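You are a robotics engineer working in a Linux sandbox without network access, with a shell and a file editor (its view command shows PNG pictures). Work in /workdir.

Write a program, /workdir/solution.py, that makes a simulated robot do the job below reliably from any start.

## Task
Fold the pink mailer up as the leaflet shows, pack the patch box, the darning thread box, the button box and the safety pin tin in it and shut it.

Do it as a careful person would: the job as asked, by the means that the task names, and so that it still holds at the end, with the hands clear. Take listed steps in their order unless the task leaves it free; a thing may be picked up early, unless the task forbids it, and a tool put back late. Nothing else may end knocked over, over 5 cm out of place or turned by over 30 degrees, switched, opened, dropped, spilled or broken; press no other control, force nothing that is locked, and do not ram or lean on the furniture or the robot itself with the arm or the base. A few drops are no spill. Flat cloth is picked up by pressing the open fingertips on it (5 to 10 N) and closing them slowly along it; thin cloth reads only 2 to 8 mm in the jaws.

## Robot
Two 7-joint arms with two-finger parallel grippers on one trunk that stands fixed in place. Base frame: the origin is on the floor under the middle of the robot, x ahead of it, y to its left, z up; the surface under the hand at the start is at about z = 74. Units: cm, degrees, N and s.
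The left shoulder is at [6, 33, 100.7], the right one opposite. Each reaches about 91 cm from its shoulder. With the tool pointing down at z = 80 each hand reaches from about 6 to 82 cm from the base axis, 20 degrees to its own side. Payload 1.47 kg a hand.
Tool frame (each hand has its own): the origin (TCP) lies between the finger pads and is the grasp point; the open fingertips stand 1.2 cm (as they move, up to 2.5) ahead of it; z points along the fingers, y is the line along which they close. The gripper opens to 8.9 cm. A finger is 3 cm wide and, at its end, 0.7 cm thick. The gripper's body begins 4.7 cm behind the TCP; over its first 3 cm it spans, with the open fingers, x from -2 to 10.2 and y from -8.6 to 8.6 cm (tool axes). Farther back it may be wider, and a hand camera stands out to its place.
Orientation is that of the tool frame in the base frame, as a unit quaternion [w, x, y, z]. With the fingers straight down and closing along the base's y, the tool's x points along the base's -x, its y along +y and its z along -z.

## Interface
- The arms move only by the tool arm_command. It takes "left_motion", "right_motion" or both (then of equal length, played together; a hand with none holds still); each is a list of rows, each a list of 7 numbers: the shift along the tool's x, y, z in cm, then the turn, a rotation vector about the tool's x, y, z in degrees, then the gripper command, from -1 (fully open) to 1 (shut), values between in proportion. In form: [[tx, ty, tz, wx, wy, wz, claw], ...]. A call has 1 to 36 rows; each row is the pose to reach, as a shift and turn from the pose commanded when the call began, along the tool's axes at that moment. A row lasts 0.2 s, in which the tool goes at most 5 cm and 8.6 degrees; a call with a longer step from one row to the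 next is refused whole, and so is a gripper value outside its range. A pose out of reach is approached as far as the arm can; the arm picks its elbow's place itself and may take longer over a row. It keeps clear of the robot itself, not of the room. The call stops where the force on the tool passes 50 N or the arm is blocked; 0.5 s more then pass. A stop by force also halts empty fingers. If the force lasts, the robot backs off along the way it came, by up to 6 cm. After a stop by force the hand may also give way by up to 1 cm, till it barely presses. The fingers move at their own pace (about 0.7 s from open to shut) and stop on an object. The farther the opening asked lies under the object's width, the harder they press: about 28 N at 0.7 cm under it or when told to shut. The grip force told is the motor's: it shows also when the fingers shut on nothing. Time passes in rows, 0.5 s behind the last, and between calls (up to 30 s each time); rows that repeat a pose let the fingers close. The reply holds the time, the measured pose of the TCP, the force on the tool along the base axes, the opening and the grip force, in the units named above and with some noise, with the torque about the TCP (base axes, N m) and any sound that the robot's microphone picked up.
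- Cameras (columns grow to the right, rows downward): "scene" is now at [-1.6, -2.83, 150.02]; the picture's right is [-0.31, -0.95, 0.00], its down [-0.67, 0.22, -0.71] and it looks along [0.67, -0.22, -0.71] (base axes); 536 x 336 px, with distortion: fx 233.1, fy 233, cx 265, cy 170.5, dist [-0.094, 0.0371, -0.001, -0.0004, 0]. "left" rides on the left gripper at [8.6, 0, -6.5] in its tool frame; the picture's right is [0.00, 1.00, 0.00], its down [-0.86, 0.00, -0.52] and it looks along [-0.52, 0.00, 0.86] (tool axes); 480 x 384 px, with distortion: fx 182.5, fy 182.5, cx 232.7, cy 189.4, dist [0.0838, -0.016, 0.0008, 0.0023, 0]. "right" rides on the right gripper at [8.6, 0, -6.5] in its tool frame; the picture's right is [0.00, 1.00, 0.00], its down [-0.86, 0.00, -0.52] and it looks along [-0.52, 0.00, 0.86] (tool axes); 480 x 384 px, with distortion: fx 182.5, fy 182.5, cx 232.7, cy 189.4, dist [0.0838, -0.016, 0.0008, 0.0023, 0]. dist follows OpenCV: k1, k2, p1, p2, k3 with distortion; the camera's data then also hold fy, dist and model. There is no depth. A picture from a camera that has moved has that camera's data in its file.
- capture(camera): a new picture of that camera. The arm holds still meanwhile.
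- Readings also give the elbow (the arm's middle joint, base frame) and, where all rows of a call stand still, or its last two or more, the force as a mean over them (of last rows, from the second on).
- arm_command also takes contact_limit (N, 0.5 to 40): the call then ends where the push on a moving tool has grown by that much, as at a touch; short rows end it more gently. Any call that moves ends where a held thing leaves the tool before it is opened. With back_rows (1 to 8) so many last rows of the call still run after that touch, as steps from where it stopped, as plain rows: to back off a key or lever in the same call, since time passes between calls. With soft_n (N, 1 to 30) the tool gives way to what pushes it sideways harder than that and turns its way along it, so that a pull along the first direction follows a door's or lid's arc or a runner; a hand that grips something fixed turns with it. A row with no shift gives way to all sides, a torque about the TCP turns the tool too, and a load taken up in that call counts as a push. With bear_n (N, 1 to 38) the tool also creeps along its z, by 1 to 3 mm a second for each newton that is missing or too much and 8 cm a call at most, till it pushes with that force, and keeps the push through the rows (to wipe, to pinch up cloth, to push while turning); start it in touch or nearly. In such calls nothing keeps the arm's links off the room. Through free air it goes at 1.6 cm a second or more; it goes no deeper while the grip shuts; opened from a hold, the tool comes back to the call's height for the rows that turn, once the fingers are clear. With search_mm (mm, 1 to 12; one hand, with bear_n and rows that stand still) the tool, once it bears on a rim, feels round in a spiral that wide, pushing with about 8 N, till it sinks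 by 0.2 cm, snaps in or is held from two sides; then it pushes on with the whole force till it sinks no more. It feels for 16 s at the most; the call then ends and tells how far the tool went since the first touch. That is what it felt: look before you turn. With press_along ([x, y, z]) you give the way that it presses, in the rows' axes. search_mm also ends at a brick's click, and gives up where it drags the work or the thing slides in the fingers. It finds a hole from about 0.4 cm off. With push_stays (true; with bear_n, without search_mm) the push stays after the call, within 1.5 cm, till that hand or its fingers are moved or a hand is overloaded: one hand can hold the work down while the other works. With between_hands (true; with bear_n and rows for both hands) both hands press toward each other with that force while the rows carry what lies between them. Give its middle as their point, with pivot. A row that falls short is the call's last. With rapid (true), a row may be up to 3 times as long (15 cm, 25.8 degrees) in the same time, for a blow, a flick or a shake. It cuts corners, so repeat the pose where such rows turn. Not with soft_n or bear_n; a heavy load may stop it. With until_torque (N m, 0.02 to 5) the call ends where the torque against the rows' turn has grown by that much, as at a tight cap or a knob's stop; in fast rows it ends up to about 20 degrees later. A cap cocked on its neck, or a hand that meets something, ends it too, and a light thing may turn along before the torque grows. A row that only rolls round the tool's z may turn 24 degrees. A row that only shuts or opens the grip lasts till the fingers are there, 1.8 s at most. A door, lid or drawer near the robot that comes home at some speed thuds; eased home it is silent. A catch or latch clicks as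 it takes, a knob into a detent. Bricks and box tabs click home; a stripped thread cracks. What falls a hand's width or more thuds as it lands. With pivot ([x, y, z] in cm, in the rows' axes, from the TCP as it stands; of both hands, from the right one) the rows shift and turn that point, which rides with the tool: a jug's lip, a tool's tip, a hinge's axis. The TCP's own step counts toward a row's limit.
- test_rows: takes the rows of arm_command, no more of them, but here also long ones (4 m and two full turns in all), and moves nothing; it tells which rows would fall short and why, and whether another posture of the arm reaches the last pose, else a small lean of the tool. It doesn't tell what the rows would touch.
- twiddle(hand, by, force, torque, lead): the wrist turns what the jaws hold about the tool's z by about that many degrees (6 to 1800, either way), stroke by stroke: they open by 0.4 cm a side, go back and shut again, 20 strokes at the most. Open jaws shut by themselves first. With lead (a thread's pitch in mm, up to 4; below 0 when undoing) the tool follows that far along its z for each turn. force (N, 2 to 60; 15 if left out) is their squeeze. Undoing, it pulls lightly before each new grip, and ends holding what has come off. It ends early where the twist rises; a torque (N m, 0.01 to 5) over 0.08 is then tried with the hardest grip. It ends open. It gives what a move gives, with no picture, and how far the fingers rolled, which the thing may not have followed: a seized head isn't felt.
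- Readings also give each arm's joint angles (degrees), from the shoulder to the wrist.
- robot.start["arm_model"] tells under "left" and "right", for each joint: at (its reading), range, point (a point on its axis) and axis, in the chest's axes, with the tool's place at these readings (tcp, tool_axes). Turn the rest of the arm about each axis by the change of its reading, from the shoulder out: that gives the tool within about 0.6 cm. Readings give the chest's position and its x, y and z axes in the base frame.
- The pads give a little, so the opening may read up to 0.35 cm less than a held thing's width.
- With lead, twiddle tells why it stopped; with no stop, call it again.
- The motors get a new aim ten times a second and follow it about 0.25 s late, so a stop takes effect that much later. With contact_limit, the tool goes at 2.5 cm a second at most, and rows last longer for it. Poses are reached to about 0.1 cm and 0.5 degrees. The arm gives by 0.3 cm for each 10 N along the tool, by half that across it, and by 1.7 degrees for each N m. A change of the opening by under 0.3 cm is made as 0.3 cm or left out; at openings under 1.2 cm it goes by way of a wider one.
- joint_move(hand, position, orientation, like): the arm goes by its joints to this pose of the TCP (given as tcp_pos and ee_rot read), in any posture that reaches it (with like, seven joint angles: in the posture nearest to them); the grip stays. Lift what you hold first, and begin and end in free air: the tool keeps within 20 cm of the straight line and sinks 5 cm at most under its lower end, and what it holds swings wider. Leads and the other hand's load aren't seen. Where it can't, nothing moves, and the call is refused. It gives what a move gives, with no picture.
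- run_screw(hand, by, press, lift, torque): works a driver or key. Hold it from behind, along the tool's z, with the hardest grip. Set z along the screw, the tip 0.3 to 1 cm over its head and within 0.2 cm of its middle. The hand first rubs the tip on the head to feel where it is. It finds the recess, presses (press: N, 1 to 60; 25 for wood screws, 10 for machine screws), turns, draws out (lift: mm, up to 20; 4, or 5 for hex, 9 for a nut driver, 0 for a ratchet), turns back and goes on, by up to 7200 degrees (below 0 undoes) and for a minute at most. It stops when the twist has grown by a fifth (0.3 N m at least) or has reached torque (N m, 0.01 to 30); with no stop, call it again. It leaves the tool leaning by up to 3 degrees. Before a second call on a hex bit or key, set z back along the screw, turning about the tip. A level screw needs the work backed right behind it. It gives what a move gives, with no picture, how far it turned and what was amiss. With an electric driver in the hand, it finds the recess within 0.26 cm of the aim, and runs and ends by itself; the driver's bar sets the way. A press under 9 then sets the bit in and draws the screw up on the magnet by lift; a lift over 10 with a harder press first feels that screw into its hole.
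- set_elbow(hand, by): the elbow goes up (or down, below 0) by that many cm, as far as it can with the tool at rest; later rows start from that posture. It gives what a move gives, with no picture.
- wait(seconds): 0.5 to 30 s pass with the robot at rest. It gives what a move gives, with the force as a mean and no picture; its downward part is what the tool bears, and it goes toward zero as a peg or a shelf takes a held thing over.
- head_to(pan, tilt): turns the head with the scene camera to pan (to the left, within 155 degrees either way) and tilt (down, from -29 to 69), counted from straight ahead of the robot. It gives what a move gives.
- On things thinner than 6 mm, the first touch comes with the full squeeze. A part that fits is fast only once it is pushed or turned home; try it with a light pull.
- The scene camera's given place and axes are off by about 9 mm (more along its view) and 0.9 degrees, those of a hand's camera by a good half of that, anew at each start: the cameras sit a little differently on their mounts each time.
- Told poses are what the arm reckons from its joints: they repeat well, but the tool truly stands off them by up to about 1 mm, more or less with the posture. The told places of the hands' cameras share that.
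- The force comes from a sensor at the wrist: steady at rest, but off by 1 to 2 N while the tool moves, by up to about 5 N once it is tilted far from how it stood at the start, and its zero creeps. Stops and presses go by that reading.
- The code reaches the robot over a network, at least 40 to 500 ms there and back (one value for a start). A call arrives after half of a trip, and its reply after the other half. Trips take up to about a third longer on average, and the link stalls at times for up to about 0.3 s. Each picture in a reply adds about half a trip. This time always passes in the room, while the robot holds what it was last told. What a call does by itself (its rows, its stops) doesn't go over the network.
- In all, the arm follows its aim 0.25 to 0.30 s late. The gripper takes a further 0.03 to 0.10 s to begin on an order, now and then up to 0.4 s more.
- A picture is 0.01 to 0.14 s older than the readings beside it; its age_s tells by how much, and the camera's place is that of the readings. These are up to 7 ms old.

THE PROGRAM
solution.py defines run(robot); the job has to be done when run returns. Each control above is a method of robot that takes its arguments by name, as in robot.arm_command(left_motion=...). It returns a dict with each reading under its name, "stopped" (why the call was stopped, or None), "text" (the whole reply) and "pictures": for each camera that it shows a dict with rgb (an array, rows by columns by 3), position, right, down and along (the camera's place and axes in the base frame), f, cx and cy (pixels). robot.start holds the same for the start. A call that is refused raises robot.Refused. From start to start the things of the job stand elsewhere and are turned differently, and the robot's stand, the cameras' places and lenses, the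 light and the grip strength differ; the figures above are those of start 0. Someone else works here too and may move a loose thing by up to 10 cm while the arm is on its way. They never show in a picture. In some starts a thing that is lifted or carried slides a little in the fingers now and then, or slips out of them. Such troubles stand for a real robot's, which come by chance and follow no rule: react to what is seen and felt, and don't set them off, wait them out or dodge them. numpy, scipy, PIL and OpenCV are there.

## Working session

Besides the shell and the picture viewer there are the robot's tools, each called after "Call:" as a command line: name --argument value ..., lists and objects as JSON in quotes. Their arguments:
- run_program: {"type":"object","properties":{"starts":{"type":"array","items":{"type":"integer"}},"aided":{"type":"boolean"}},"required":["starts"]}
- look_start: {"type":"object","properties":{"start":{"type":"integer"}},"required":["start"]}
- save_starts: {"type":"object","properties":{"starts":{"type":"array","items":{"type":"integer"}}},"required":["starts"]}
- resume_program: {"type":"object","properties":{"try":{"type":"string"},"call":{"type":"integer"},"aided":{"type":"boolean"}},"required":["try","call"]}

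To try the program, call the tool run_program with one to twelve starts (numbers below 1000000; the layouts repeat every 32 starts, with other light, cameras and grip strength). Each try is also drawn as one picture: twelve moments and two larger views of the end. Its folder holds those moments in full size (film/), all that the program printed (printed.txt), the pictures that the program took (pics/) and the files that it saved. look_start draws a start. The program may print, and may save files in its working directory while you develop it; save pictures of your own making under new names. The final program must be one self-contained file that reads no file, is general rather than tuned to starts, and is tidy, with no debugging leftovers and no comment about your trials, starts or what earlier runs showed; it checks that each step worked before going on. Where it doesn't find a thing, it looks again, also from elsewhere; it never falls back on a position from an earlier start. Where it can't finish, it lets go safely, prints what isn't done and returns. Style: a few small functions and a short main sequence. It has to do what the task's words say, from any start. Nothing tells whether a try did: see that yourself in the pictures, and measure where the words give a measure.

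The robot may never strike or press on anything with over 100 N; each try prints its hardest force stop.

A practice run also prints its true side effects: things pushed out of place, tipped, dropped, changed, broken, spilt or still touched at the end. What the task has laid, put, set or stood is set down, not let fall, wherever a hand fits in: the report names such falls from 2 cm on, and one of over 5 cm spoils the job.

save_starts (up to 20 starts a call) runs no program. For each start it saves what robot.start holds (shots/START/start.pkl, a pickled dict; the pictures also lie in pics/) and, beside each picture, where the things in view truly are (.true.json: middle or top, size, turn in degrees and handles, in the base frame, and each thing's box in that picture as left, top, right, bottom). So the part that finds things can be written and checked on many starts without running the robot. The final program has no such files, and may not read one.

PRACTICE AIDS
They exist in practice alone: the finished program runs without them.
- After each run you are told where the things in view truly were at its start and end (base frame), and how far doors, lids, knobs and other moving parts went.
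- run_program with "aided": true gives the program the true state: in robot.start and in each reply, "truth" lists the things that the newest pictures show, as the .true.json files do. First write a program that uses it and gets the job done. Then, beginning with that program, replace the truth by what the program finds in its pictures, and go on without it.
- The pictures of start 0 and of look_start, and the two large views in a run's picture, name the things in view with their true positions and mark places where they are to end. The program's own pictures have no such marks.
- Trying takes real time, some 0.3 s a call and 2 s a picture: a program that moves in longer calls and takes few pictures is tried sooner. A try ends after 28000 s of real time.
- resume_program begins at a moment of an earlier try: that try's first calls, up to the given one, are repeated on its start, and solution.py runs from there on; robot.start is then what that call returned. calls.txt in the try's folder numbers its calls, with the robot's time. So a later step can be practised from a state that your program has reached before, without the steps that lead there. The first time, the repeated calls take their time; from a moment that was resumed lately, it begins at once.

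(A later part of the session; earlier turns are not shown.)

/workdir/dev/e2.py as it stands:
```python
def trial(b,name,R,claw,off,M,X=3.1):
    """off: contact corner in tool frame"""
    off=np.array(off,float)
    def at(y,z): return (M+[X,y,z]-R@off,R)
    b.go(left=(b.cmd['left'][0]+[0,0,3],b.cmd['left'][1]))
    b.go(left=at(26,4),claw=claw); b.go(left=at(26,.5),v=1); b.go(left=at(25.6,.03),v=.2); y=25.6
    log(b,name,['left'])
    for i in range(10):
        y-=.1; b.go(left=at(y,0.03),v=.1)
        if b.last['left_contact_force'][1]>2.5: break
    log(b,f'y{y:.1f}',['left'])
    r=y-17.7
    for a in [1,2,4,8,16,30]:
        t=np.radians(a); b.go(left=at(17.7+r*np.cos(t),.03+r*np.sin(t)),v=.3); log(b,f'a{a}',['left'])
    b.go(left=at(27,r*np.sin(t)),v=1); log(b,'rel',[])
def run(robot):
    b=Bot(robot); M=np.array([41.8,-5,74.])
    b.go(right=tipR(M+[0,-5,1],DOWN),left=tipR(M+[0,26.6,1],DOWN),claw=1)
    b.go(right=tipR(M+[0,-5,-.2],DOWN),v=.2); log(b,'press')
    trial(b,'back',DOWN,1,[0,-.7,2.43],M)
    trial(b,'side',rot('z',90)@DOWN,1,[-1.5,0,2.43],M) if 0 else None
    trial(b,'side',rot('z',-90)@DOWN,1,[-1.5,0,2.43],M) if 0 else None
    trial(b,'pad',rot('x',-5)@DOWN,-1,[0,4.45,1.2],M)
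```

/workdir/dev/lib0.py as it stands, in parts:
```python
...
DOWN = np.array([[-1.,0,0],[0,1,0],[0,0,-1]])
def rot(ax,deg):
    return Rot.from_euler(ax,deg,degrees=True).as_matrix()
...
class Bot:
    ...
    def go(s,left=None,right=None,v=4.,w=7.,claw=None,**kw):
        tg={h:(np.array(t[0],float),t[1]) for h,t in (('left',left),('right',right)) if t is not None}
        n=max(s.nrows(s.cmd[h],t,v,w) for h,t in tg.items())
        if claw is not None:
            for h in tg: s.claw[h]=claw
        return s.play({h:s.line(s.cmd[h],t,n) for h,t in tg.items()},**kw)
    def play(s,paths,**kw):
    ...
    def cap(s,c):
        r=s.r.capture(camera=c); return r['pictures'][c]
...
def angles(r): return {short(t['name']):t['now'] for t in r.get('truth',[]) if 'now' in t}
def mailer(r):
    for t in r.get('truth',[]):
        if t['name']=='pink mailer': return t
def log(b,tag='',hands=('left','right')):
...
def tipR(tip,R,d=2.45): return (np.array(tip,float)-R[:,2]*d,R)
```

```bash
cd /workdir; python3 - <<'E'
s=open('dev/e2.py').read()
s=s.replace("    trial(b,'side',rot('z',90)@DOWN,1,[-1.5,0,2.43],M) if 0 else None\n    trial(b,'side',rot('z',-90)@DOWN,1,[-1.5,0,2.43],M) if 0 else None\n","    trial(b,'side',rot('z',90)@DOWN,1,[1.5,0,2.43],M)\n")
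s=s.replace("[0,4.45,1.2],M)","[0,4.45,1.26],M)")
open('dev/e2.py','w').write(s)
E
cat dev/lib0.py dev/e2.py > solution.py
```

```text
(no output)
```

Call:
run_program --starts '[31]' --aided true

```text
start 31: the program ran to its end; ended at 76 s after 51 calls; force stops 0; side effects: kit mailer is still touched; picture: runs/007_start31/film.png
truly, at the start (base frame, cm): pink mailer middle [41.8, -5.0, 74.1], turned -90.0 degrees; patch box middle [51.7, 33.8, 74.8], turned 12.0 degrees; pink mailer inside top [42.2, -5.0, 74.3], turned -90.0 degrees; darning thread box middle [36.4, -39.7, 74.8], turned -40.0 degrees; button box middle [39.1, 30.8, 74.8], turned 74.0 degrees; safety pin tin middle [51.3, -40.8, 74.8], turned -148.0 degrees; pink mailer left inner wall middle [41.8, 16.5, 74.1], turned to 0.0 degrees (shut 90.0, open 0.0); pink mailer right inner wall middle [41.8, -26.5, 74.1], turned to 0.0 degrees (shut 90.0, open 0.0); pink mailer left wall top middle [41.8, 12.4, 74.1], turned to 0.0 degrees (shut 90.0, open 0.0); pink mailer right wall top middle [41.8, -22.4, 74.1], turned to 0.0 degrees (shut 90.0, open 0.0); pink mailer left back ear middle [50.6, 6.3, 74.1], turned to 0.0 degrees (shut 90.0, open 0.0); pink mailer right outer wall middle [41.8, -18.2, 74.1], turned to -0.0 degrees (shut 90.0, open 0.0); pink mailer left outer wall middle [41.8, 8.2, 74.1], turned to -0.0 degrees (shut 90.0, open 0.0); pink mailer right back ear middle [50.7, -16.3, 74.1], turned to 0.0 degrees (shut 90.0, open 0.0); pink mailer left lid wing middle [59.5, 6.1, 74.1], turned to 0.0 degrees (shut 90.0, open 0.0); pink mailer right lid wing middle [59.5, -16.0, 74.1], turned to 0.0 degrees (shut 90.0, open 0.0)
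truly, at the end (base frame, cm): pink mailer middle [41.9, -4.9, 74.1], turned -90.0 degrees; patch box middle [51.7, 33.8, 74.8], turned 12.0 degrees; pink mailer inside top [42.3, -4.9, 74.3], turned -90.0 degrees; darning thread box middle [36.4, -39.7, 74.8], turned -40.0 degrees; button box middle [39.1, 30.8, 74.8], turned 74.0 degrees; safety pin tin middle [51.3, -40.8, 74.8], turned -148.0 degrees; pink mailer left inner wall middle [41.9, 16.5, 74.2], turned to -0.3 degrees (shut 90.0, open 0.0); pink mailer left wall top middle [41.9, 12.4, 74.2], turned to -0.4 degrees (shut 90.0, open 0.0); pink mailer right outer wall middle [41.9, -18.1, 74.2], turned to 0.0 degrees (shut 90.0, open 0.0); pink mailer front wall middle [32.9, -5.0, 74.2], turned to 0.0 degrees (shut 90.0, open 0.0); pink mailer back wall middle [50.9, -4.9, 74.1], turned to 0.0 degrees (shut 90.0, open 0.0); pink mailer right front ear middle [33.1, -16.2, 74.2], turned to 0.0 degrees (shut 90.0, open 0.0); pink mailer right back ear middle [50.8, -16.2, 74.2], turned to 0.0 degrees (shut 90.0, open 0.0); pink mailer left outer wall middle [41.9, 8.3, 74.2], turned to 0.3 degrees (shut 90.0, open 0.0); pink mailer right wall top middle [41.9, -22.3, 74.2], turned to -0.0 degrees (shut 90.0, open 0.0); pink mailer left back ear middle [50.8, 6.3, 74.2], turned to 0.0 degrees (shut 90.0, open 0.0)
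truly, parts that move: pink mailer left inner wall turns from 90 (shut) to 0 (open) degrees: 0 at the start, -0.3 to 14.3 on the way, -0.3 at the end; pink mailer right inner wall turns from 90 (shut) to 0 (open) degrees: 0 at the start, 0 to 0 on the way, -0 at the end; pink mailer left wall top turns from 90 (shut) to 0 (open) degrees: 0 at the start, -0.4 to 14.4 on the way, -0.4 at the end; pink mailer right wall top turns from 90 (shut) to 0 (open) degrees: 0 at the start, 0 to 0 on the way, -0 at the end; pink mailer left back ear turns from 90 (shut) to 0 (open) degrees: 0 at the start, 0 to 0 on the way, 0 at the end; pink mailer right outer wall turns from 90 (shut) to 0 (open) degrees: -0 at the start, -0 to -0 on the way, 0 at the end; pink mailer left outer wall turns from 90 (shut) to 0 (open) degrees: -0 at the start, -0 to 2.4 on the way, 0.3 at the end; pink mailer right back ear turns from 90 (shut) to 0 (open) degrees: 0 at the start, 0 to 0 on the way, 0 at the end
press    L[41.77 21.56 77.44] F[-0.2 -0.1 -0.1] R[ 41.8  -10.06  76.74] F[-4.9 -3.1 14.2]  M[41.8, -5.0, 74.1] -90.0 0
back     L[44.87 21.28 76.47] F[0.2 0.  0.2]  M[41.8, -5.0, 74.1] -90.0 0
y25.0    L[44.92 20.85 76.5 ] F[0.5 3.8 0.1]  M[41.9, -5.0, 74.1] -90.0 0
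a1       L[44.92 20.84 76.58] F[0.6 4.3 0. ]  M[41.9, -5.0, 74.1] -90.0 0
a2       L[44.9  20.85 76.67] F[ 0.5  4.6 -0.2] LWt=1 LiW=1 M[41.9, -5.0, 74.1] -90.0 0
a4       L[44.92 20.83 76.92] F[0.7 4.4 0. ] LWt=2 LiW=2 M[41.9, -5.0, 74.1] -90.0 0
a8       L[44.91 20.8  77.44] F[0.5 3.9 0. ] LWt=3 LiW=3 M[41.9, -5.0, 74.1] -90.0 0
a16      L[44.9  20.59 78.51] F[0.9 4.6 0.2] LWt=6 LiW=6 LoW=1 M[41.9, -5.0, 74.1] -90.0 0
a30      L[44.93 19.89 80.14] F[0.  4.7 1.3] LWt=14 LiW=14 M[41.9, -5.0, 74.1] -90.0 0
rel       M[41.9, -5.0, 74.1] -90.0 0
side     L[44.86 22.1  76.45] F[ 0.3  0.  -0.1]  M[41.9, -4.9, 74.1] -90.0 0
y25.1    L[44.89 21.77 76.47] F[0.6 4.4 0.2]  M[41.9, -4.9, 74.1] -90.0 0
a1       L[44.92 21.77 76.61] F[0.5 4.5 0.1] LoW=1 M[41.9, -4.9, 74.1] -90.0 0
a2       L[44.93 21.75 76.7 ] F[ 0.6  4.5 -0.1] LoW=1 M[41.9, -4.9, 74.1] -90.0 0
a4       L[44.89 21.74 76.99] F[ 0.   4.6 -0.2] LoW=2 M[41.9, -4.9, 74.1] -90.0 0
a8       L[44.91 21.72 77.48] F[0.6 4.9 0. ] LWt=2 LiW=2 LoW=2 M[41.9, -4.9, 74.1] -90.0 0
a16      L[44.9  21.56 78.53] F[0.4 5.8 0.6] LWt=6 LiW=6 LoW=2 M[41.9, -4.9, 74.1] -90.0 0
a30      L[44.88 20.86 80.22] F[0.9 4.5 0.8] LWt=14 LiW=14 M[41.9, -5.0, 74.1] -90.0 0
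rel       M[41.9, -4.9, 74.1] -90.0 0
pad      L[44.91 16.29 75.68] F[0.1 0.2 0.4]  M[41.9, -4.9, 74.1] -90.0 0
y25.1    L[44.95 15.9  75.63] F[-0.1  3.  -0.1]  M[41.9, -4.9, 74.1] -90.0 0
a1       L[44.93 15.91 75.78] F[-0.1  3.1  0. ] LoW=1 M[41.9, -4.9, 74.1] -90.0 0
a2       L[44.94 15.91 75.93] F[-0.2  2.8  0.2] LoW=1 M[41.9, -4.9, 74.1] -90.0 0
a4       L[44.94 15.92 76.18] F[0.4 2.9 0. ] LWt=1 LiW=1 LoW=1 M[41.9, -4.9, 74.1] -90.0 0
a8       L[44.96 15.85 76.67] F[ 0.2  4.2 -0.2] LWt=2 LiW=2 LoW=2 M[41.9, -4.9, 74.1] -90.0 0
a16      L[44.95 15.68 77.76] F[0.2 4.4 0.2] LWt=6 LiW=6 LoW=2 M[41.9, -4.9, 74.1] -90.0 0
a30      L[44.97 14.98 79.42] F[0.  4.9 1.3] LWt=14 LiW=14 LoW=1 M[41.9, -4.9, 74.1] -90.0 0
rel       M[41.9, -4.9, 74.1] -90.0 0
```

```bash
cd /workdir; cat > dev/e3.py <<'E'
def run(robot):
    b=Bot(robot); M=np.array([41.8,-5,74.])
    R=DOWN; off=np.array([-1.5,0,2.43])
    def at(x,z): return (M+[x,4,z]-R@off,R)
    b.go(right=tipR(M+[2,-21,1],DOWN),left=at(-13.6,1),claw=1)
    b.go(right=tipR(M+[2,-21,-.3],DOWN),v=.2); log(b,'press')
    b.go(left=at(-13.4,.03),v=.2); x=-13.4
    for i in range(10):
        x+=.1; b.go(left=at(x,0.03),v=.1)
        if b.last['left_contact_force'][0]<-3: break
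    log(b,f'x{x:.1f}',['left'])
    r0=-x-5.13
    def pt(a):
        t=np.radians(a); r=np.interp(a,[0,50,90,180],[r0,r0,5.9,5.9]); o=np.interp(a,[0,50,90],[0,0,.15])
        return at(-5.13-r*np.cos(t)-o*np.sin(t),.03+r*np.sin(t)-o*np.cos(t))
    cur=0
    for a in [4,8,15,30,45,60,50,40,30,45,60,75,90,80,70,60,50,70,90,105,120,110,100,90,70,50,90,120,135,150,130,110,90,70,50]:
        n=int(np.ceil(abs(a-cur)/4)); b.play({'left':[pt(q) for q in np.linspace(cur,a,n+1)[1:]]+[pt(a)]*3}); cur=a
        F=np.array(b.last['left_contact_force']); p=np.array(b.last['left_tcp_pos'])+R@off-M-[-5.13,0,0]
        print(a,F,'tq %.1f'%(-(p[2]*F[0]-p[0]*F[2])),angles(b.last).get('fW'),mailer(b.last)['centre'],mailer(b.last)['tilt'])
    for i in range(3):
        b.last=robot.wait(seconds=10); log(b,'rel',[])
E
cat dev/lib0.py dev/e3.py > solution.py
```

```text
(no output)
```

Call:
run_program --starts '[31]' --aided true

```text
start 31: the program ran to its end; ended at 131 s after 51 calls; force stops 0; side effects: kit mailer right inner is still touched; picture: runs/008_start31/film.png
truly, at the start (base frame, cm): pink mailer middle [41.8, -5.0, 74.1], turned -90.0 degrees; patch box middle [51.7, 33.8, 74.8], turned 12.0 degrees; pink mailer inside top [42.2, -5.0, 74.3], turned -90.0 degrees; darning thread box middle [36.4, -39.7, 74.8], turned -40.0 degrees; button box middle [39.1, 30.8, 74.8], turned 74.0 degrees; safety pin tin middle [51.3, -40.8, 74.8], turned -148.0 degrees; pink mailer left inner wall middle [41.8, 16.5, 74.1], turned to 0.0 degrees (shut 90.0, open 0.0); pink mailer right inner wall middle [41.8, -26.5, 74.1], turned to 0.0 degrees (shut 90.0, open 0.0); pink mailer left wall top middle [41.8, 12.4, 74.1], turned to 0.0 degrees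 (shut 90.0, open 0.0); pink mailer right wall top middle [41.8, -22.4, 74.1], turned to 0.0 degrees (shut 90.0, open 0.0); pink mailer left back ear middle [50.6, 6.3, 74.1], turned to 0.0 degrees (shut 90.0, open 0.0); pink mailer right outer wall middle [41.8, -18.2, 74.1], turned to -0.0 degrees (shut 90.0, open 0.0); pink mailer left outer wall middle [41.8, 8.2, 74.1], turned to -0.0 degrees (shut 90.0, open 0.0); pink mailer right back ear middle [50.7, -16.3, 74.1], turned to 0.0 degrees (shut 90.0, open 0.0); pink mailer left lid wing middle [59.5, 6.1, 74.1], turned to 0.0 degrees (shut 90.0, open 0.0); pink mailer right lid wing middle [59.5, -16.0, 74.1], turned to 0.0 degrees (shut 90.0, open 0.0)
truly, at the end (base frame, cm): pink mailer middle [42.2, -4.9, 74.2], turned -91.0 degrees; patch box middle [51.7, 33.8, 74.8], turned 12.0 degrees; pink mailer inside top [42.6, -4.9, 74.3], turned -91.0 degrees; darning thread box middle [36.4, -39.7, 74.8], turned -40.0 degrees; button box middle [39.1, 30.8, 74.8], turned 74.0 degrees; safety pin tin middle [51.3, -40.8, 74.8], turned -148.0 degrees; pink mailer right inner wall middle [42.0, -26.4, 74.1], turned to 0.4 degrees (shut 90.0, open 0.0); pink mailer right wall top middle [42.0, -22.3, 74.1], turned to -0.4 degrees (shut 90.0, open 0.0); pink mailer right outer wall middle [42.1, -18.1, 74.2], turned to -0.0 degrees (shut 90.0, open 0.0); pink mailer front wall middle [33.2, -4.8, 74.2], turned to 0.2 degrees (shut 90.0, open 0.0); pink mailer left front ear middle [33.5, 6.4, 74.2], turned to -0.0 degrees (shut 90.0, open 0.0); pink mailer right back ear middle [50.9, -16.3, 74.1], turned to 0.0 degrees (shut 90.0, open 0.0); pink mailer right front ear middle [33.2, -16.1, 74.2], turned to -0.0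 degrees (shut 90.0, open 0.0); pink mailer left outer wall middle [42.4, 8.3, 74.2], turned to -0.0 degrees (shut 90.0, open 0.0); pink mailer right lid wing middle [59.8, -16.1, 74.1], turned to 0.0 degrees (shut 90.0, open 0.0); pink mailer left wall top middle [42.4, 12.5, 74.2], turned to -0.0 degrees (shut 90.0, open 0.0)
truly, parts that move: pink mailer left inner wall turns from 90 (shut) to 0 (open) degrees: 0 at the start, 0 to 0 on the way, 0 at the end; pink mailer right inner wall turns from 90 (shut) to 0 (open) degrees: 0 at the start, 0 to 0.4 on the way, 0.4 at the end; pink mailer left wall top turns from 90 (shut) to 0 (open) degrees: 0 at the start, 0 to 0 on the way, -0 at the end; pink mailer right wall top turns from 90 (shut) to 0 (open) degrees: 0 at the start, -0.4 to 0 on the way, -0.4 at the end; pink mailer left back ear turns from 90 (shut) to 0 (open) degrees: 0 at the start, 0 to 0 on the way, 0 at the end; pink mailer right outer wall turns from 90 (shut) to 0 (open) degrees: -0 at the start, -0 to -0 on the way, -0 at the end; pink mailer left outer wall turns from 90 (shut) to 0 (open) degrees: -0 at the start, -0 to -0 on the way, -0 at the end; pink mailer right back ear turns from 90 (shut) to 0 (open) degrees: 0 at the start, 0 to 0 on the way, 0 at the end
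press    L[26.62 -0.99 77.41] F[0.2 0.1 0.3] R[ 43.82 -26.09  76.74] F[-6.6 -1.9 16.3]  M[41.8, -5.0, 74.2] -90.0 0
x-12.4   L[27.91 -0.94 76.47] F[-1.8  1.1  0.3]  M[42.2, -4.9, 74.2] -91.0 0
4 [-0.1  0.2 -0.2] tq 1.5 0.2 [42.2, -4.9, 74.2] 0
8 [-0.3 -0.2  0.2] tq -1.1 0.2 [42.2, -4.9, 74.2] 0
15 [-0.2  0.3 -0.1] tq 1.1 0.2 [42.2, -4.9, 74.2] 0
30 [-0.3  0.1  0.2] tq -0.2 0.2 [42.2, -4.9, 74.2] 0
45 [-0.4 -0.3 -0.1] tq 2.6 0.2 [42.2, -4.9, 74.2] 0
60 [-0.3  0.2 -0.2] tq 2.5 0.2 [42.2, -4.9, 74.2] 0
50 [ 0.1 -0.2 -0.2] tq 0.4 0.2 [42.2, -4.9, 74.2] 0
40 [ 0.   0.  -0.1] tq 0.6 0.2 [42.2, -4.9, 74.2] 0
30 [ 0.1 -0.2 -0.2] tq 0.9 0.2 [42.2, -4.9, 74.2] 0
45 [-0.2 -0.1  0.1] tq 0.5 0.2 [42.2, -4.9, 74.2] 0
60 [-0.2  0.   0.4] tq -0.2 0.2 [42.2, -4.9, 74.2] 0
75 [0.2 0.5 0.1] tq -1.4 0.2 [42.2, -4.9, 74.2] 0
90 [-0.2  0.3 -0.1] tq 1.2 0.2 [42.2, -4.9, 74.2] 0
80 [0.  0.2 0.3] tq -0.4 0.2 [42.2, -4.9, 74.2] 0
70 [-0.1 -0.1  0.1] tq 0.4 0.2 [42.2, -4.9, 74.2] 0
60 [-0.1  0.3  0.1] tq 0.3 0.2 [42.2, -4.9, 74.2] 0
50 [-0.5  0.3 -0.2] tq 3.7 0.2 [42.2, -4.9, 74.2] 0
70 [-0.3 -0.2  0.3] tq 1.2 0.2 [42.2, -4.9, 74.2] 0
90 [-0.2  0.  -0.1] tq 1.2 0.2 [42.2, -4.9, 74.2] 0
105 [-0.2  0.   0.2] tq 1.4 0.2 [42.2, -4.9, 74.2] 0
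120 [ 0.1 -0.1  0.2] tq 0.0 0.2 [42.2, -4.9, 74.2] 0
110 [0.1 0.1 0.1] tq -0.4 0.2 [42.2, -4.9, 74.2] 0
100 [-0.1  0.  -0.2] tq 0.4 0.2 [42.2, -4.9, 74.2] 0
90 [0.  0.3 0.3] tq -0.1 0.2 [42.2, -4.9, 74.2] 0
70 [0.1 0.1 0. ] tq -0.6 0.2 [42.2, -4.9, 74.2] 0
50 [0.2 0.1 0.2] tq -2.1 0.2 [42.2, -4.9, 74.2] 0
90 [-0.2  0.1  0. ] tq 1.2 0.2 [42.2, -4.9, 74.2] 0
120 [0.  0.1 0.1] tq 0.3 0.2 [42.2, -4.9, 74.2] 0
135 [-0.2 -0.1 -0.4] tq -0.7 0.2 [42.2, -4.9, 74.2] 0
150 [ 0.1  0.4 -0.1] tq -0.8 0.2 [42.2, -4.9, 74.2] 0
130 [0.1 0.  0.2] tq 0.3 0.2 [42.2, -4.9, 74.2] 0
110 [0.  0.1 0.2] tq 0.4 0.2 [42.2, -4.9, 74.2] 0
90 [0.1 0.  0. ] tq -0.6 0.2 [42.2, -4.9, 74.2] 0
70 [-0.1  0.1  0.5] tq -0.5 0.2 [42.2, -4.9, 74.2] 0
50 [0.1 0.2 0.3] tq -2.0 0.2 [42.2, -4.9, 74.2] 0
rel       M[42.2, -4.9, 74.2] -91.0 0
rel       M[42.2, -4.9, 74.2] -91.0 0
rel       M[42.2, -4.9, 74.2] -91.0 0
```

```bash
cd /workdir; python3 - <<'E'
s=open('dev/e3.py').read()
s=s.replace("    b.go(right=tipR(M+[2,-21,1],DOWN),left=at(-13.6,1),claw=1)\n    b.go(right=tipR(M+[2,-21,-.3],DOWN),v=.2)",
"""    Rh=rot('x',25)@rot('y',15)@rot('z',-90)@DOWN
    Rh=rot('x',30)@DOWN
    b.go(right=tipR(M+[4,-5,3],Rh),left=at(-13.6,1),claw=1)
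    b.go(right=tipR(M+[4,-5,0],Rh),v=.2)""")
s=s.replace("R=DOWN; off","R=DOWN; off").replace("[x,4,z]","[x,4,z]")
s=s.replace("Rh=rot('x',30)@DOWN","Rh=rot('y',20)@rot('z',-90)@DOWN").replace("    Rh=rot('x',25)@rot('y',15)@rot('z',-90)@DOWN\n","").replace("M+[4,-5,3],Rh","M+[11,-3,3],Rh").replace("M+[4,-5,0],Rh","M+[11,-3,0],Rh").replace("[x,4,z]","[x,-3,z]")
s=s.replace("    r0=-x-5.13\n","    r0=-x-5.13+mailer(b.last)['centre'][0]-M[0]; M[0]=mailer(b.last)['centre'][0]\n")
s=s.replace("        F=np.array","        if angles(b.last).get('fW',9)<1 and a>10: break\n        F=np.array")
open('dev/e3.py','w').write(s)
E
python3 -c "
exec(open('dev/lib0.py').read())
print(rot('y',20)@rot('z',-90)@DOWN)"
cat dev/lib0.py dev/e3.py > solution.py
```

```text
[[-0.    0.94 -0.34]
 [ 1.    0.    0.  ]
 [ 0.   -0.34 -0.94]]
```

Call:
run_program --starts '[31]' --aided true

```text
start 31: the program ran to its end; ended at 65 s after 22 calls; force stops 0; side effects: kit mailer back is still touched; picture: runs/009_start31/film.png
truly, at the start (base frame, cm): pink mailer middle [41.8, -5.0, 74.1], turned -90.0 degrees; patch box middle [51.7, 33.8, 74.8], turned 12.0 degrees; pink mailer inside top [42.2, -5.0, 74.3], turned -90.0 degrees; darning thread box middle [36.4, -39.7, 74.8], turned -40.0 degrees; button box middle [39.1, 30.8, 74.8], turned 74.0 degrees; safety pin tin middle [51.3, -40.8, 74.8], turned -148.0 degrees; pink mailer left inner wall middle [41.8, 16.5, 74.1], turned to 0.0 degrees (shut 90.0, open 0.0); pink mailer right inner wall middle [41.8, -26.5, 74.1], turned to 0.0 degrees (shut 90.0, open 0.0); pink mailer left wall top middle [41.8, 12.4, 74.1], turned to 0.0 degrees (shut 90.0, open 0.0); pink mailer right wall top middle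 [41.8, -22.4, 74.1], turned to 0.0 degrees (shut 90.0, open 0.0); pink mailer left back ear middle [50.6, 6.3, 74.1], turned to 0.0 degrees (shut 90.0, open 0.0); pink mailer right outer wall middle [41.8, -18.2, 74.1], turned to -0.0 degrees (shut 90.0, open 0.0); pink mailer left outer wall middle [41.8, 8.2, 74.1], turned to -0.0 degrees (shut 90.0, open 0.0); pink mailer right back ear middle [50.7, -16.3, 74.1], turned to 0.0 degrees (shut 90.0, open 0.0); pink mailer left lid wing middle [59.5, 6.1, 74.1], turned to 0.0 degrees (shut 90.0, open 0.0); pink mailer right lid wing middle [59.5, -16.0, 74.1], turned to 0.0 degrees (shut 90.0, open 0.0)
truly, at the end (base frame, cm): pink mailer middle [42.8, -5.0, 74.2], turned -90.0 degrees; patch box middle [51.7, 33.8, 74.8], turned 12.0 degrees; pink mailer inside top [43.2, -5.0, 74.3], turned -90.0 degrees; darning thread box middle [36.4, -39.7, 74.8], turned -40.0 degrees; button box middle [39.1, 30.8, 74.8], turned 74.0 degrees; safety pin tin middle [51.3, -40.8, 74.8], turned -148.0 degrees; pink mailer back wall middle [51.8, -5.0, 74.1], turned to 0.2 degrees (shut 90.0, open 0.0); pink mailer lid middle [60.6, -4.9, 74.2], turned to 0.2 degrees (shut 90.0, open 0.0); pink mailer right back ear middle [51.7, -16.3, 74.2], turned to 0.3 degrees (shut 90.0, open 0.0); pink mailer front wall middle [33.8, -5.1, 74.2], turned to -0.4 degrees (shut 90.0, open 0.0); pink mailer right lid wing middle [60.5, -16.0, 74.2], turned to 0.2 degrees (shut 90.0, open 0.0); pink mailer right front ear middle [34.0, -16.3, 74.2], turned to -0.0 degrees (shut 90.0, open 0.0); pink mailer left back ear middle [51.6, 6.3, 74.2], turned to 0.0 degrees (shut 90.0, open 0.0); pink mailer right outer wall middle [42.8, -18.2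, 74.2], turned to 0.1 degrees (shut 90.0, open 0.0); pink mailer tuck flap middle [69.1, -4.9, 74.2], turned to -0.0 degrees (shut 90.0, open 0.0); pink mailer left lid wing middle [60.4, 6.1, 74.2], turned to 0.0 degrees (shut 90.0, open 0.0)
truly, parts that move: pink mailer left inner wall turns from 90 (shut) to 0 (open) degrees: 0 at the start, 0 to 0 on the way, 0 at the end; pink mailer right inner wall turns from 90 (shut) to 0 (open) degrees: 0 at the start, 0 to 0 on the way, 0 at the end; pink mailer left wall top turns from 90 (shut) to 0 (open) degrees: 0 at the start, 0 to 0 on the way, 0 at the end; pink mailer right wall top turns from 90 (shut) to 0 (open) degrees: 0 at the start, 0 to 0 on the way, 0 at the end; pink mailer left back ear turns from 90 (shut) to 0 (open) degrees: 0 at the start, 0 to 0 on the way, 0 at the end; pink mailer right outer wall turns from 90 (shut) to 0 (open) degrees: -0 at the start, -0.2 to 0.1 on the way, 0.1 at the end; pink mailer left outer wall turns from 90 (shut) to 0 (open) degrees: -0 at the start, -0 to -0 on the way, -0 at the end; pink mailer right back ear turns from 90 (shut) to 0 (open) degrees: 0 at the start, 0 to 0.3 on the way, 0.3 at the end
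press    L[26.64 -8.   77.39] F[-0.1  0.2 -0.3] R[53.69 -8.01 76.7 ] F[-3.4 -1.6  8.1]  M[41.8, -5.0, 74.2] -90.0 0
x-12.5   L[27.69 -7.99 76.41] F[-4.1  0.   0.1]  M[42.0, -5.0, 74.2] -90.0 0
4 [-3.4 -0.1 -0.5] tq 5.5 0.2 [42.0, -5.0, 74.3] 1
8 [-4.1 -0.1 -0.6] tq 8.5 0.8 [42.0, -5.0, 74.4] 3
15 [-4.4  0.6 -0.4] tq 11.3 2.0 [42.0, -5.0, 74.6] 5
30 [-6.9  0.3  0.4] tq 22.9 5.0 [42.5, -5.0, 75.1] 10
45 [-6.9 -0.2  0.4] tq 31.6 7.2 [43.0, -5.0, 75.3] 12
60 [-6.9 -0.1  0.4] tq 31.6 7.2 [43.0, -5.0, 75.3] 12
rel       M[42.8, -5.0, 74.2] -90.0 0
rel       M[42.8, -5.0, 74.2] -90.0 0
rel       M[42.8, -5.0, 74.2] -90.0 0
```

```bash
cd /workdir; python3 - <<'E'
s=open('dev/e3.py').read()
s=s.replace("rot('y',20)","rot('y',50)").replace("M+[11,-3,3],Rh","M+[-3,-3,3],Rh").replace("M+[11,-3,0],Rh","M+[-3,-3,0.1],Rh")
s=s.replace("R=DOWN; off","R=rot('y',-0)@DOWN; off")
s=s.replace("[4,8,15,30,45,60,50,40,30,45,60,75,90,80,70,60,50,70,90,105,120,110,100,90,70,50,90,120,135,150,130,110,90,70,50]","[4,8,15,20,30,45,60,50,40,30,45,60,75,90,80,70,60,50,40,70,90,105,120,110,100,90,70,50,90,120,135,120,110,90,70,50]")
s=s.replace("        F=np.array","        if b.last['stopped']: break\n        F=np.array")
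open('dev/e3.py','w').write(s)
E
cat dev/lib0.py dev/e3.py > solution.py
```

```text
(no output)
```

Call:
run_program --starts '[31]' --aided true

```text
start 31: the program ran to its end; ended at 57 s after 17 calls; force stops 0; side effects: kit mailer is still touched; picture: runs/010_start31/film.png
truly, at the start (base frame, cm): pink mailer middle [41.8, -5.0, 74.1], turned -90.0 degrees; patch box middle [51.7, 33.8, 74.8], turned 12.0 degrees; pink mailer inside top [42.2, -5.0, 74.3], turned -90.0 degrees; darning thread box middle [36.4, -39.7, 74.8], turned -40.0 degrees; button box middle [39.1, 30.8, 74.8], turned 74.0 degrees; safety pin tin middle [51.3, -40.8, 74.8], turned -148.0 degrees; pink mailer left inner wall middle [41.8, 16.5, 74.1], turned to 0.0 degrees (shut 90.0, open 0.0); pink mailer right inner wall middle [41.8, -26.5, 74.1], turned to 0.0 degrees (shut 90.0, open 0.0); pink mailer left wall top middle [41.8, 12.4, 74.1], turned to 0.0 degrees (shut 90.0, open 0.0); pink mailer right wall top middle [41.8, -22.4, 74.1], turned to 0.0 degrees (shut 90.0, open 0.0); pink mailer left back ear middle [50.6, 6.3, 74.1], turned to 0.0 degrees (shut 90.0, open 0.0); pink mailer right outer wall middle [41.8, -18.2, 74.1], turned to -0.0 degrees (shut 90.0, open 0.0); pink mailer left outer wall middle [41.8, 8.2, 74.1], turned to -0.0 degrees (shut 90.0, open 0.0); pink mailer right back ear middle [50.7, -16.3, 74.1], turned to 0.0 degrees (shut 90.0, open 0.0); pink mailer left lid wing middle [59.5, 6.1, 74.1], turned to 0.0 degrees (shut 90.0, open 0.0); pink mailer right lid wing middle [59.5, -16.0, 74.1], turned to 0.0 degrees (shut 90.0, open 0.0)
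truly, at the end (base frame, cm): pink mailer middle [41.9, -4.9, 74.1], turned -90.0 degrees; patch box middle [51.7, 33.8, 74.8], turned 12.0 degrees; pink mailer inside top [42.3, -4.9, 74.3], turned -90.0 degrees; darning thread box middle [36.4, -39.7, 74.8], turned -40.0 degrees; button box middle [39.1, 30.8, 74.8], turned 74.0 degrees; safety pin tin middle [51.3, -40.8, 74.8], turned -148.0 degrees; pink mailer front wall middle [32.9, -4.9, 74.2], turned to 0.2 degrees (shut 90.0, open 0.0); pink mailer right outer wall middle [41.9, -18.1, 74.1], turned to 0.0 degrees (shut 90.0, open 0.0); pink mailer right front ear middle [33.1, -16.2, 74.2], turned to 0.0 degrees (shut 90.0, open 0.0); pink mailer back wall middle [50.9, -4.9, 74.1], turned to 0.0 degrees (shut 90.0, open 0.0); pink mailer right back ear middle [50.8, -16.2, 74.2], turned to 0.0 degrees (shut 90.0, open 0.0); pink mailer right wall top middle [41.9, -22.3, 74.2], turned to -0.0 degrees (shut 90.0, open 0.0); pink mailer left front ear middle [33.1, 6.3, 74.2], turned to 0.0 degrees (shut 90.0, open 0.0); pink mailer left outer wall middle [41.9, 8.3, 74.1], turned to 0.0 degrees (shut 90.0, open 0.0); pink mailer left back ear middle [50.8, 6.3, 74.2], turned to 0.0 degrees (shut 90.0, open 0.0); pink mailer right inner wall middle [41.9, -26.4, 74.2], turned to -0.0 degrees (shut 90.0, open 0.0)
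truly, parts that move: pink mailer left inner wall turns from 90 (shut) to 0 (open) degrees: 0 at the start, 0 to 0 on the way, 0 at the end; pink mailer right inner wall turns from 90 (shut) to 0 (open) degrees: 0 at the start, 0 to 0 on the way, -0 at the end; pink mailer left wall top turns from 90 (shut) to 0 (open) degrees: 0 at the start, 0 to 0 on the way, 0 at the end; pink mailer right wall top turns from 90 (shut) to 0 (open) degrees: 0 at the start, 0 to 0 on the way, -0 at the end; pink mailer left back ear turns from 90 (shut) to 0 (open) degrees: 0 at the start, 0 to 0 on the way, 0 at the end; pink mailer right outer wall turns from 90 (shut) to 0 (open) degrees: -0 at the start, -0 to -0 on the way, 0 at the end; pink mailer left outer wall turns from 90 (shut) to 0 (open) degrees: -0 at the start, -0 to -0 on the way, 0 at the end; pink mailer right back ear turns from 90 (shut) to 0 (open) degrees: 0 at the start, 0 to 0 on the way, 0 at the end
press    L[26.66 -8.02 77.41] F[-0.1  0.1  0. ] R[40.7  -8.07 76.37] F[-5.2 -2.8 18.8]  M[41.8, -5.0, 74.1] -90.0 0
x-12.6   L[27.48 -8.02 76.45] F[-3.9  0.6  0.7]  M[41.8, -5.0, 74.1] -90.0 0
4 [-3.5 -0.2 -1.1] tq 9.9 2.8 [41.9, -5.0, 74.1] 0
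8 [-3.6 -0.4 -0.6] tq 8.0 6.7 [41.9, -5.0, 74.1] 0
rel       M[41.9, -4.9, 74.1] -90.0 0
rel       M[41.9, -4.9, 74.1] -90.0 0
rel       M[41.9, -4.9, 74.1] -90.0 0
```

```bash
cd /workdir; cat > dev/e3.py <<'E'
def run(robot):
    b=Bot(robot); M=np.array([41.8,-5,74.])
    off=np.array([0,-.7,2.43])
    def at(x,z,lean=0):
        R=rot('y',-lean)@rot('z',90)@DOWN
        return (M+[x,-3,z]-R@off,R)
    Rh=rot('y',50)@rot('z',-90)@DOWN
    b.go(right=tipR(M+[-3,-3,3],Rh),left=at(-13.6,1),claw=1)
    b.go(right=tipR(M+[-3,-3,-.1],Rh),v=.2); log(b,'press')
    b.go(left=at(-13.,.03),v=.2); x=-13.
    for i in range(10):
        x+=.1; b.go(left=at(x,0.03),v=.1)
        if b.last['left_contact_force'][0]<-5: break
    log(b,f'x{x:.1f}',['left'])
    r0=-x-5.13
    def pt(a):
        t=np.radians(a); r=np.interp(a,[0,8,25,180],[r0,r0,6.3,6.3]); o=np.interp(a,[0,8,25],[0,0,.15])
        lean=np.interp(a,[0,2,8,15,40,90,140],[0,0,30,45,45,10,0])
        return at(-5.13-r*np.cos(t)-o*np.sin(t),.03+r*np.sin(t)-o*np.cos(t),lean)
    cur=0
    for a in [2,4,8,15,20,25,30,45,60,50,40,30,45,60,75,90,80,70,60,50,40,70,90,105,120,110,100,90,70,50,90,120,135,120,110,90,70,50]:
        n=int(np.ceil(abs(a-cur)/(4 if a>15 else 1))); b.play({'left':[pt(q) for q in np.linspace(cur,a,n+1)[1:]]+[pt(a)]*4}); cur=a
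        if angles(b.last).get('fW',9)<1 and a>10: break
        if b.last['stopped']: break
        F=np.array(b.last['left_contact_force']); p=np.array(b.last['left_tcp_pos'])+pt(a)[1]@off-M-[-5.13,0,0.13]
        print(a,F,'tq %.1f'%(-(p[2]*F[0]-p[0]*F[2])),angles(b.last).get('fW'),mailer(b.last)['centre'],mailer(b.last)['tilt'])
    for i in range(3):
        b.last=robot.wait(seconds=10); log(b,'rel',[])
E
cat dev/lib0.py dev/e3.py > solution.py
```

```text
(no output)
```

Call:
run_program --starts '[31]' --aided true

```text
start 31: the program ran to its end; ended at 64 s after 20 calls; force stops 0; side effects: kit mailer is still touched; picture: runs/011_start31/film.png
truly, at the start (base frame, cm): pink mailer middle [41.8, -5.0, 74.1], turned -90.0 degrees; patch box middle [51.7, 33.8, 74.8], turned 12.0 degrees; pink mailer inside top [42.2, -5.0, 74.3], turned -90.0 degrees; darning thread box middle [36.4, -39.7, 74.8], turned -40.0 degrees; button box middle [39.1, 30.8, 74.8], turned 74.0 degrees; safety pin tin middle [51.3, -40.8, 74.8], turned -148.0 degrees; pink mailer left inner wall middle [41.8, 16.5, 74.1], turned to 0.0 degrees (shut 90.0, open 0.0); pink mailer right inner wall middle [41.8, -26.5, 74.1], turned to 0.0 degrees (shut 90.0, open 0.0); pink mailer left wall top middle [41.8, 12.4, 74.1], turned to 0.0 degrees (shut 90.0, open 0.0); pink mailer right wall top middle [41.8, -22.4, 74.1], turned to 0.0 degrees (shut 90.0, open 0.0); pink mailer left back ear middle [50.6, 6.3, 74.1], turned to 0.0 degrees (shut 90.0, open 0.0); pink mailer right outer wall middle [41.8, -18.2, 74.1], turned to -0.0 degrees (shut 90.0, open 0.0); pink mailer left outer wall middle [41.8, 8.2, 74.1], turned to -0.0 degrees (shut 90.0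, open 0.0); pink mailer right back ear middle [50.7, -16.3, 74.1], turned to 0.0 degrees (shut 90.0, open 0.0); pink mailer left lid wing middle [59.5, 6.1, 74.1], turned to 0.0 degrees (shut 90.0, open 0.0); pink mailer right lid wing middle [59.5, -16.0, 74.1], turned to 0.0 degrees (shut 90.0, open 0.0)
truly, at the end (base frame, cm): pink mailer middle [41.9, -4.9, 74.1], turned -90.0 degrees; patch box middle [51.7, 33.8, 74.8], turned 12.0 degrees; pink mailer inside top [42.3, -4.9, 74.3], turned -90.0 degrees; darning thread box middle [36.4, -39.7, 74.8], turned -40.0 degrees; button box middle [39.1, 30.8, 74.8], turned 74.0 degrees; safety pin tin middle [51.3, -40.8, 74.8], turned -148.0 degrees; pink mailer front wall middle [32.9, -5.0, 74.1], turned to 0.0 degrees (shut 90.0, open 0.0); pink mailer right front ear middle [33.0, -16.2, 74.2], turned to 0.0 degrees (shut 90.0, open 0.0); pink mailer right outer wall middle [41.9, -18.2, 74.2], turned to 0.0 degrees (shut 90.0, open 0.0); pink mailer back wall middle [50.9, -4.9, 74.1], turned to 0.0 degrees (shut 90.0, open 0.0); pink mailer right back ear middle [50.7, -16.2, 74.2], turned to 0.0 degrees (shut 90.0, open 0.0); pink mailer right wall top middle [41.9, -22.3, 74.2], turned to -0.0 degrees (shut 90.0, open 0.0); pink mailer left front ear middle [33.0, 6.3, 74.2], turned to 0.0 degrees (shut 90.0, open 0.0); pink mailer left outer wall middle [41.9, 8.3, 74.1], turned to 0.0 degrees (shut 90.0, open 0.0); pink mailer left back ear middle [50.7, 6.3, 74.2], turned to 0.0 degrees (shut 90.0, open 0.0); pink mailer right inner wall middle [41.9, -26.4, 74.2], turned to -0.0 degrees (shut 90.0, open 0.0)
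truly, parts that move: pink mailer left inner wall turns from 90 (shut) to 0 (open) degrees: 0 at the start, 0 to 0 on the way, 0 at the end; pink mailer right inner wall turns from 90 (shut) to 0 (open) degrees: 0 at the start, 0 to 0 on the way, -0 at the end; pink mailer left wall top turns from 90 (shut) to 0 (open) degrees: 0 at the start, 0 to 0 on the way, 0 at the end; pink mailer right wall top turns from 90 (shut) to 0 (open) degrees: 0 at the start, 0 to 0 on the way, -0 at the end; pink mailer left back ear turns from 90 (shut) to 0 (open) degrees: 0 at the start, 0 to 0 on the way, 0 at the end; pink mailer right outer wall turns from 90 (shut) to 0 (open) degrees: -0 at the start, -0 to -0 on the way, 0 at the end; pink mailer left outer wall turns from 90 (shut) to 0 (open) degrees: -0 at the start, -0 to -0 on the way, 0 at the end; pink mailer right back ear turns from 90 (shut) to 0 (open) degrees: 0 at the start, 0 to 0 on the way, 0 at the end
press    L[27.45 -7.99 77.43] F[-0.2  0.   0.1] R[40.72 -8.03 76.36] F[-6.7 -3.9 24.1]  M[41.8, -5.0, 74.1] -90.0 0
x-12.0   L[28.96 -8.1  76.68] F[-3.  -0.2  4.5]  M[41.8, -5.0, 74.1] -90.0 0
2 [-0.2  0.   0.1] tq -0.7 0.0 [41.8, -5.0, 74.1] 0
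4 [ 0.1 -0.4 -0.2] tq 1.3 0.0 [41.8, -5.0, 74.1] 0
8 [-0.3 -0.1  0.1] tq -0.4 0.0 [41.8, -5.0, 74.1] 0
rel       M[41.9, -5.0, 74.1] -90.0 0
rel       M[41.9, -5.0, 74.1] -90.0 0
rel       M[41.9, -4.9, 74.1] -90.0 0
```

```bash
cd /workdir; python3 - <<'E'
s=open('dev/e3.py').read()
s=s.replace("""    b.go(left=at(-13.,.03),v=.2); x=-13.
    for i in range(10):
        x+=.1; b.go(left=at(x,0.03),v=.1)
""","""    b.go(left=at(-13.2,-.1),v=.2); x=-13.2; log(b,'table',['left'])
    for i in range(10):
        x+=.1; b.go(left=at(x,-.1),v=.1); log(b,f'x{x:.1f}',['left'])
""").replace("<-5: break","<-6.5: break").replace("    log(b,f'x{x:.1f}',['left'])\n    r0","    r0")
s=s.replace(".03+r*np.sin(t)","-.05+r*np.sin(t)")
s+="""    b.go(left=([25,10,95],DOWN)); b.go(right=([45,-15,95],Rh)); b.go(left=([45,25,100],DOWN))
    look=np.array([[0,0,0]])
    Rl=rot('x',-70)@rot('z',90)@DOWN
    Rl=rot('x',-59)@rot('z',-90)@DOWN
    Rl=rot('x',-90)@DOWN
    Rl=rot('z',-31)@rot('x',-90)@DOWN
    b.go(left=([55,12,96],Rl),claw=-1)
    for z,c in ((0,1),(0,-1),(-90,1),(-90,-1),(-90,-.2)):
        b.go(right=([45,-4,90],rot('z',z)@DOWN),claw=c); b.go(right=b.cmd['right']); b.last=robot.wait(seconds=1); b.cap('left'); print(b.last['right_tcp_pos'],b.last['right_ee_rot'],b.last['right_width'])
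"""
open('dev/e3.py','w').write(s)
E
cat dev/lib0.py dev/e3.py > solution.py
```

```text
(no output)
```

Call:
run_program --starts '[31]' --aided true

```text
start 31: the program ran to its end; ended at 106 s after 44 calls; force stops 0; side effects: none; picture: runs/012_start31/film.png
truly, at the start (base frame, cm): pink mailer middle [41.8, -5.0, 74.1], turned -90.0 degrees; patch box middle [51.7, 33.8, 74.8], turned 12.0 degrees; pink mailer inside top [42.2, -5.0, 74.3], turned -90.0 degrees; darning thread box middle [36.4, -39.7, 74.8], turned -40.0 degrees; button box middle [39.1, 30.8, 74.8], turned 74.0 degrees; safety pin tin middle [51.3, -40.8, 74.8], turned -148.0 degrees; pink mailer left inner wall middle [41.8, 16.5, 74.1], turned to 0.0 degrees (shut 90.0, open 0.0); pink mailer right inner wall middle [41.8, -26.5, 74.1], turned to 0.0 degrees (shut 90.0, open 0.0); pink mailer left wall top middle [41.8, 12.4, 74.1], turned to 0.0 degrees (shut 90.0, open 0.0); pink mailer right wall top middle [41.8, -22.4, 74.1], turned to 0.0 degrees (shut 90.0, open 0.0); pink mailer left back ear middle [50.6, 6.3, 74.1], turned to 0.0 degrees (shut 90.0, open 0.0); pink mailer right outer wall middle [41.8, -18.2, 74.1], turned to -0.0 degrees (shut 90.0, open 0.0); pink mailer left outer wall middle [41.8, 8.2, 74.1], turned to -0.0 degrees (shut 90.0, open 0.0); pink mailer right back ear middle [50.7, -16.3, 74.1], turned to 0.0 degrees (shut 90.0, open 0.0); pink mailer left lid wing middle [59.5, 6.1, 74.1], turned to 0.0 degrees (shut 90.0, open 0.0); pink mailer right lid wing middle [59.5, -16.0, 74.1], turned to 0.0 degrees (shut 90.0, open 0.0)
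truly, at the end (base frame, cm): pink mailer middle [42.1, -5.0, 74.2], turned -90.0 degrees; patch box middle [51.7, 33.8, 74.8], turned 12.0 degrees; pink mailer inside top [42.5, -5.0, 74.3], turned -90.0 degrees; darning thread box middle [36.4, -39.7, 74.8], turned -40.0 degrees; button box middle [39.1, 30.8, 74.8], turned 74.0 degrees; safety pin tin middle [51.3, -40.8, 74.8], turned -148.0 degrees; pink mailer back wall middle [51.1, -4.9, 74.1], turned to 0.0 degrees (shut 90.0, open 0.0); pink mailer front wall middle [33.1, -5.0, 74.2], turned to 0.4 degrees (shut 90.0, open 0.0); pink mailer left back ear middle [50.9, 6.4, 74.1], turned to -0.0 degrees (shut 90.0, open 0.0); pink mailer left outer wall middle [42.0, 8.2, 74.2], turned to 0.0 degrees (shut 90.0, open 0.0); pink mailer right back ear middle [51.0, -16.2, 74.2], turned to 0.0 degrees (shut 90.0, open 0.0); pink mailer right outer wall middle [42.1, -18.2, 74.2], turned to 0.1 degrees (shut 90.0, open 0.0); pink mailer lid middle [59.9, -4.9, 74.2], turned to 0.0 degrees (shut 90.0, open 0.0); pink mailer left front ear middle [33.2, 6.3, 74.2], turned to 0.0 degrees (shut 90.0, open 0.0); pink mailer left lid wing middle [59.8, 6.2, 74.2], turned to 0.2 degrees (shut 90.0, open 0.0); pink mailer left wall top middle [42.0, 12.4, 74.2], turned to -0.0 degrees (shut 90.0, open 0.0)
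truly, parts that move: pink mailer left inner wall turns from 90 (shut) to 0 (open) degrees: 0 at the start, 0 to 0 on the way, -0 at the end; pink mailer right inner wall turns from 90 (shut) to 0 (open) degrees: 0 at the start, 0 to 0 on the way, -0 at the end; pink mailer left wall top turns from 90 (shut) to 0 (open) degrees: 0 at the start, 0 to 0 on the way, -0 at the end; pink mailer right wall top turns from 90 (shut) to 0 (open) degrees: 0 at the start, 0 to 0 on the way, -0 at the end; pink mailer left back ear turns from 90 (shut) to 0 (open) degrees: 0 at the start, 0 to 0 on the way, -0 at the end; pink mailer right outer wall turns from 90 (shut) to 0 (open) degrees: -0 at the start, -0 to 0.2 on the way, 0.1 at the end; pink mailer left outer wall turns from 90 (shut) to 0 (open) degrees: -0 at the start, -0 to -0 on the way, 0 at the end; pink mailer right back ear turns from 90 (shut) to 0 (open) degrees: 0 at the start, 0 to 0 on the way, 0 at the end
press    L[27.48 -8.04 77.37] F[-0.1  0.   0. ] R[40.69 -8.09 76.36] F[-6.5 -3.7 24.2]  M[41.8, -5.0, 74.1] -90.0 0
table    L[27.84 -8.04 76.41] F[-1.1 -0.1  2.5]  M[41.8, -5.0, 74.1] -90.0 0
x-13.1   L[27.86 -8.03 76.41] F[-1.6 -0.1  3.2]  M[41.8, -5.0, 74.1] -90.0 0
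x-13.0   L[28.04 -7.97 76.39] F[-1.6 -0.3  2.7]  M[41.8, -5.0, 74.1] -90.0 0
x-12.9   L[28.07 -7.97 76.39] F[-1.9  0.   3. ]  M[41.8, -5.0, 74.1] -90.0 0
x-12.8   L[28.23 -7.98 76.41] F[-1.5  0.3  3.2]  M[41.8, -5.0, 74.1] -90.0 0
x-12.7   L[28.34 -7.99 76.39] F[-2.3  0.3  3.4]  M[41.8, -5.0, 74.1] -90.0 0
x-12.6   L[28.36 -7.99 76.39] F[-3.5  0.8  3.9]  M[41.8, -5.0, 74.1] -90.0 0
x-12.5   L[28.36 -7.99 76.39] F[-3.7  0.8  3.9]  M[41.8, -5.0, 74.1] -90.0 0
x-12.4   L[28.39 -8.   76.39] F[-5.1  1.2  4.7]  M[41.8, -5.0, 74.1] -90.0 0
x-12.3   L[28.4  -8.01 76.41] F[-6.4  1.8  5.3]  M[41.8, -5.0, 74.1] -90.0 0
x-12.2   L[28.43 -8.01 76.41] F[-7.9  2.   5.6]  M[41.9, -5.0, 74.1] -90.0 0
2 [-4.8 -0.3 -0.3] tq 1.9 0.6 [42.0, -4.9, 74.1] 0
4 [-5.9  0.8 -0.4] tq 4.3 2.7 [42.0, -4.9, 74.1] 0
8 [-0.5 -0.3 -0.1] tq 1.1 0.4 [42.1, -4.9, 74.1] 0
rel       M[42.1, -4.9, 74.1] -90.0 0
rel       M[42.1, -4.9, 74.1] -90.0 0
rel       M[42.1, -4.9, 74.1] -90.0 0
[44.98, -4.0, 89.99] [0.002, -0.001, 1.0, 0.0] 0.0
[44.98, -4.0, 89.99] [0.002, -0.001, 1.0, 0.0] 8.88
[45.01, -4.02, 90.01] [0.001, 0.708, 0.707, -0.001] 0.0
[45.01, -4.02, 90.01] [0.001, 0.708, 0.707, -0.001] 8.88
[45.01, -4.02, 90.01] [0.001, 0.708, 0.707, -0.001] 5.28
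```

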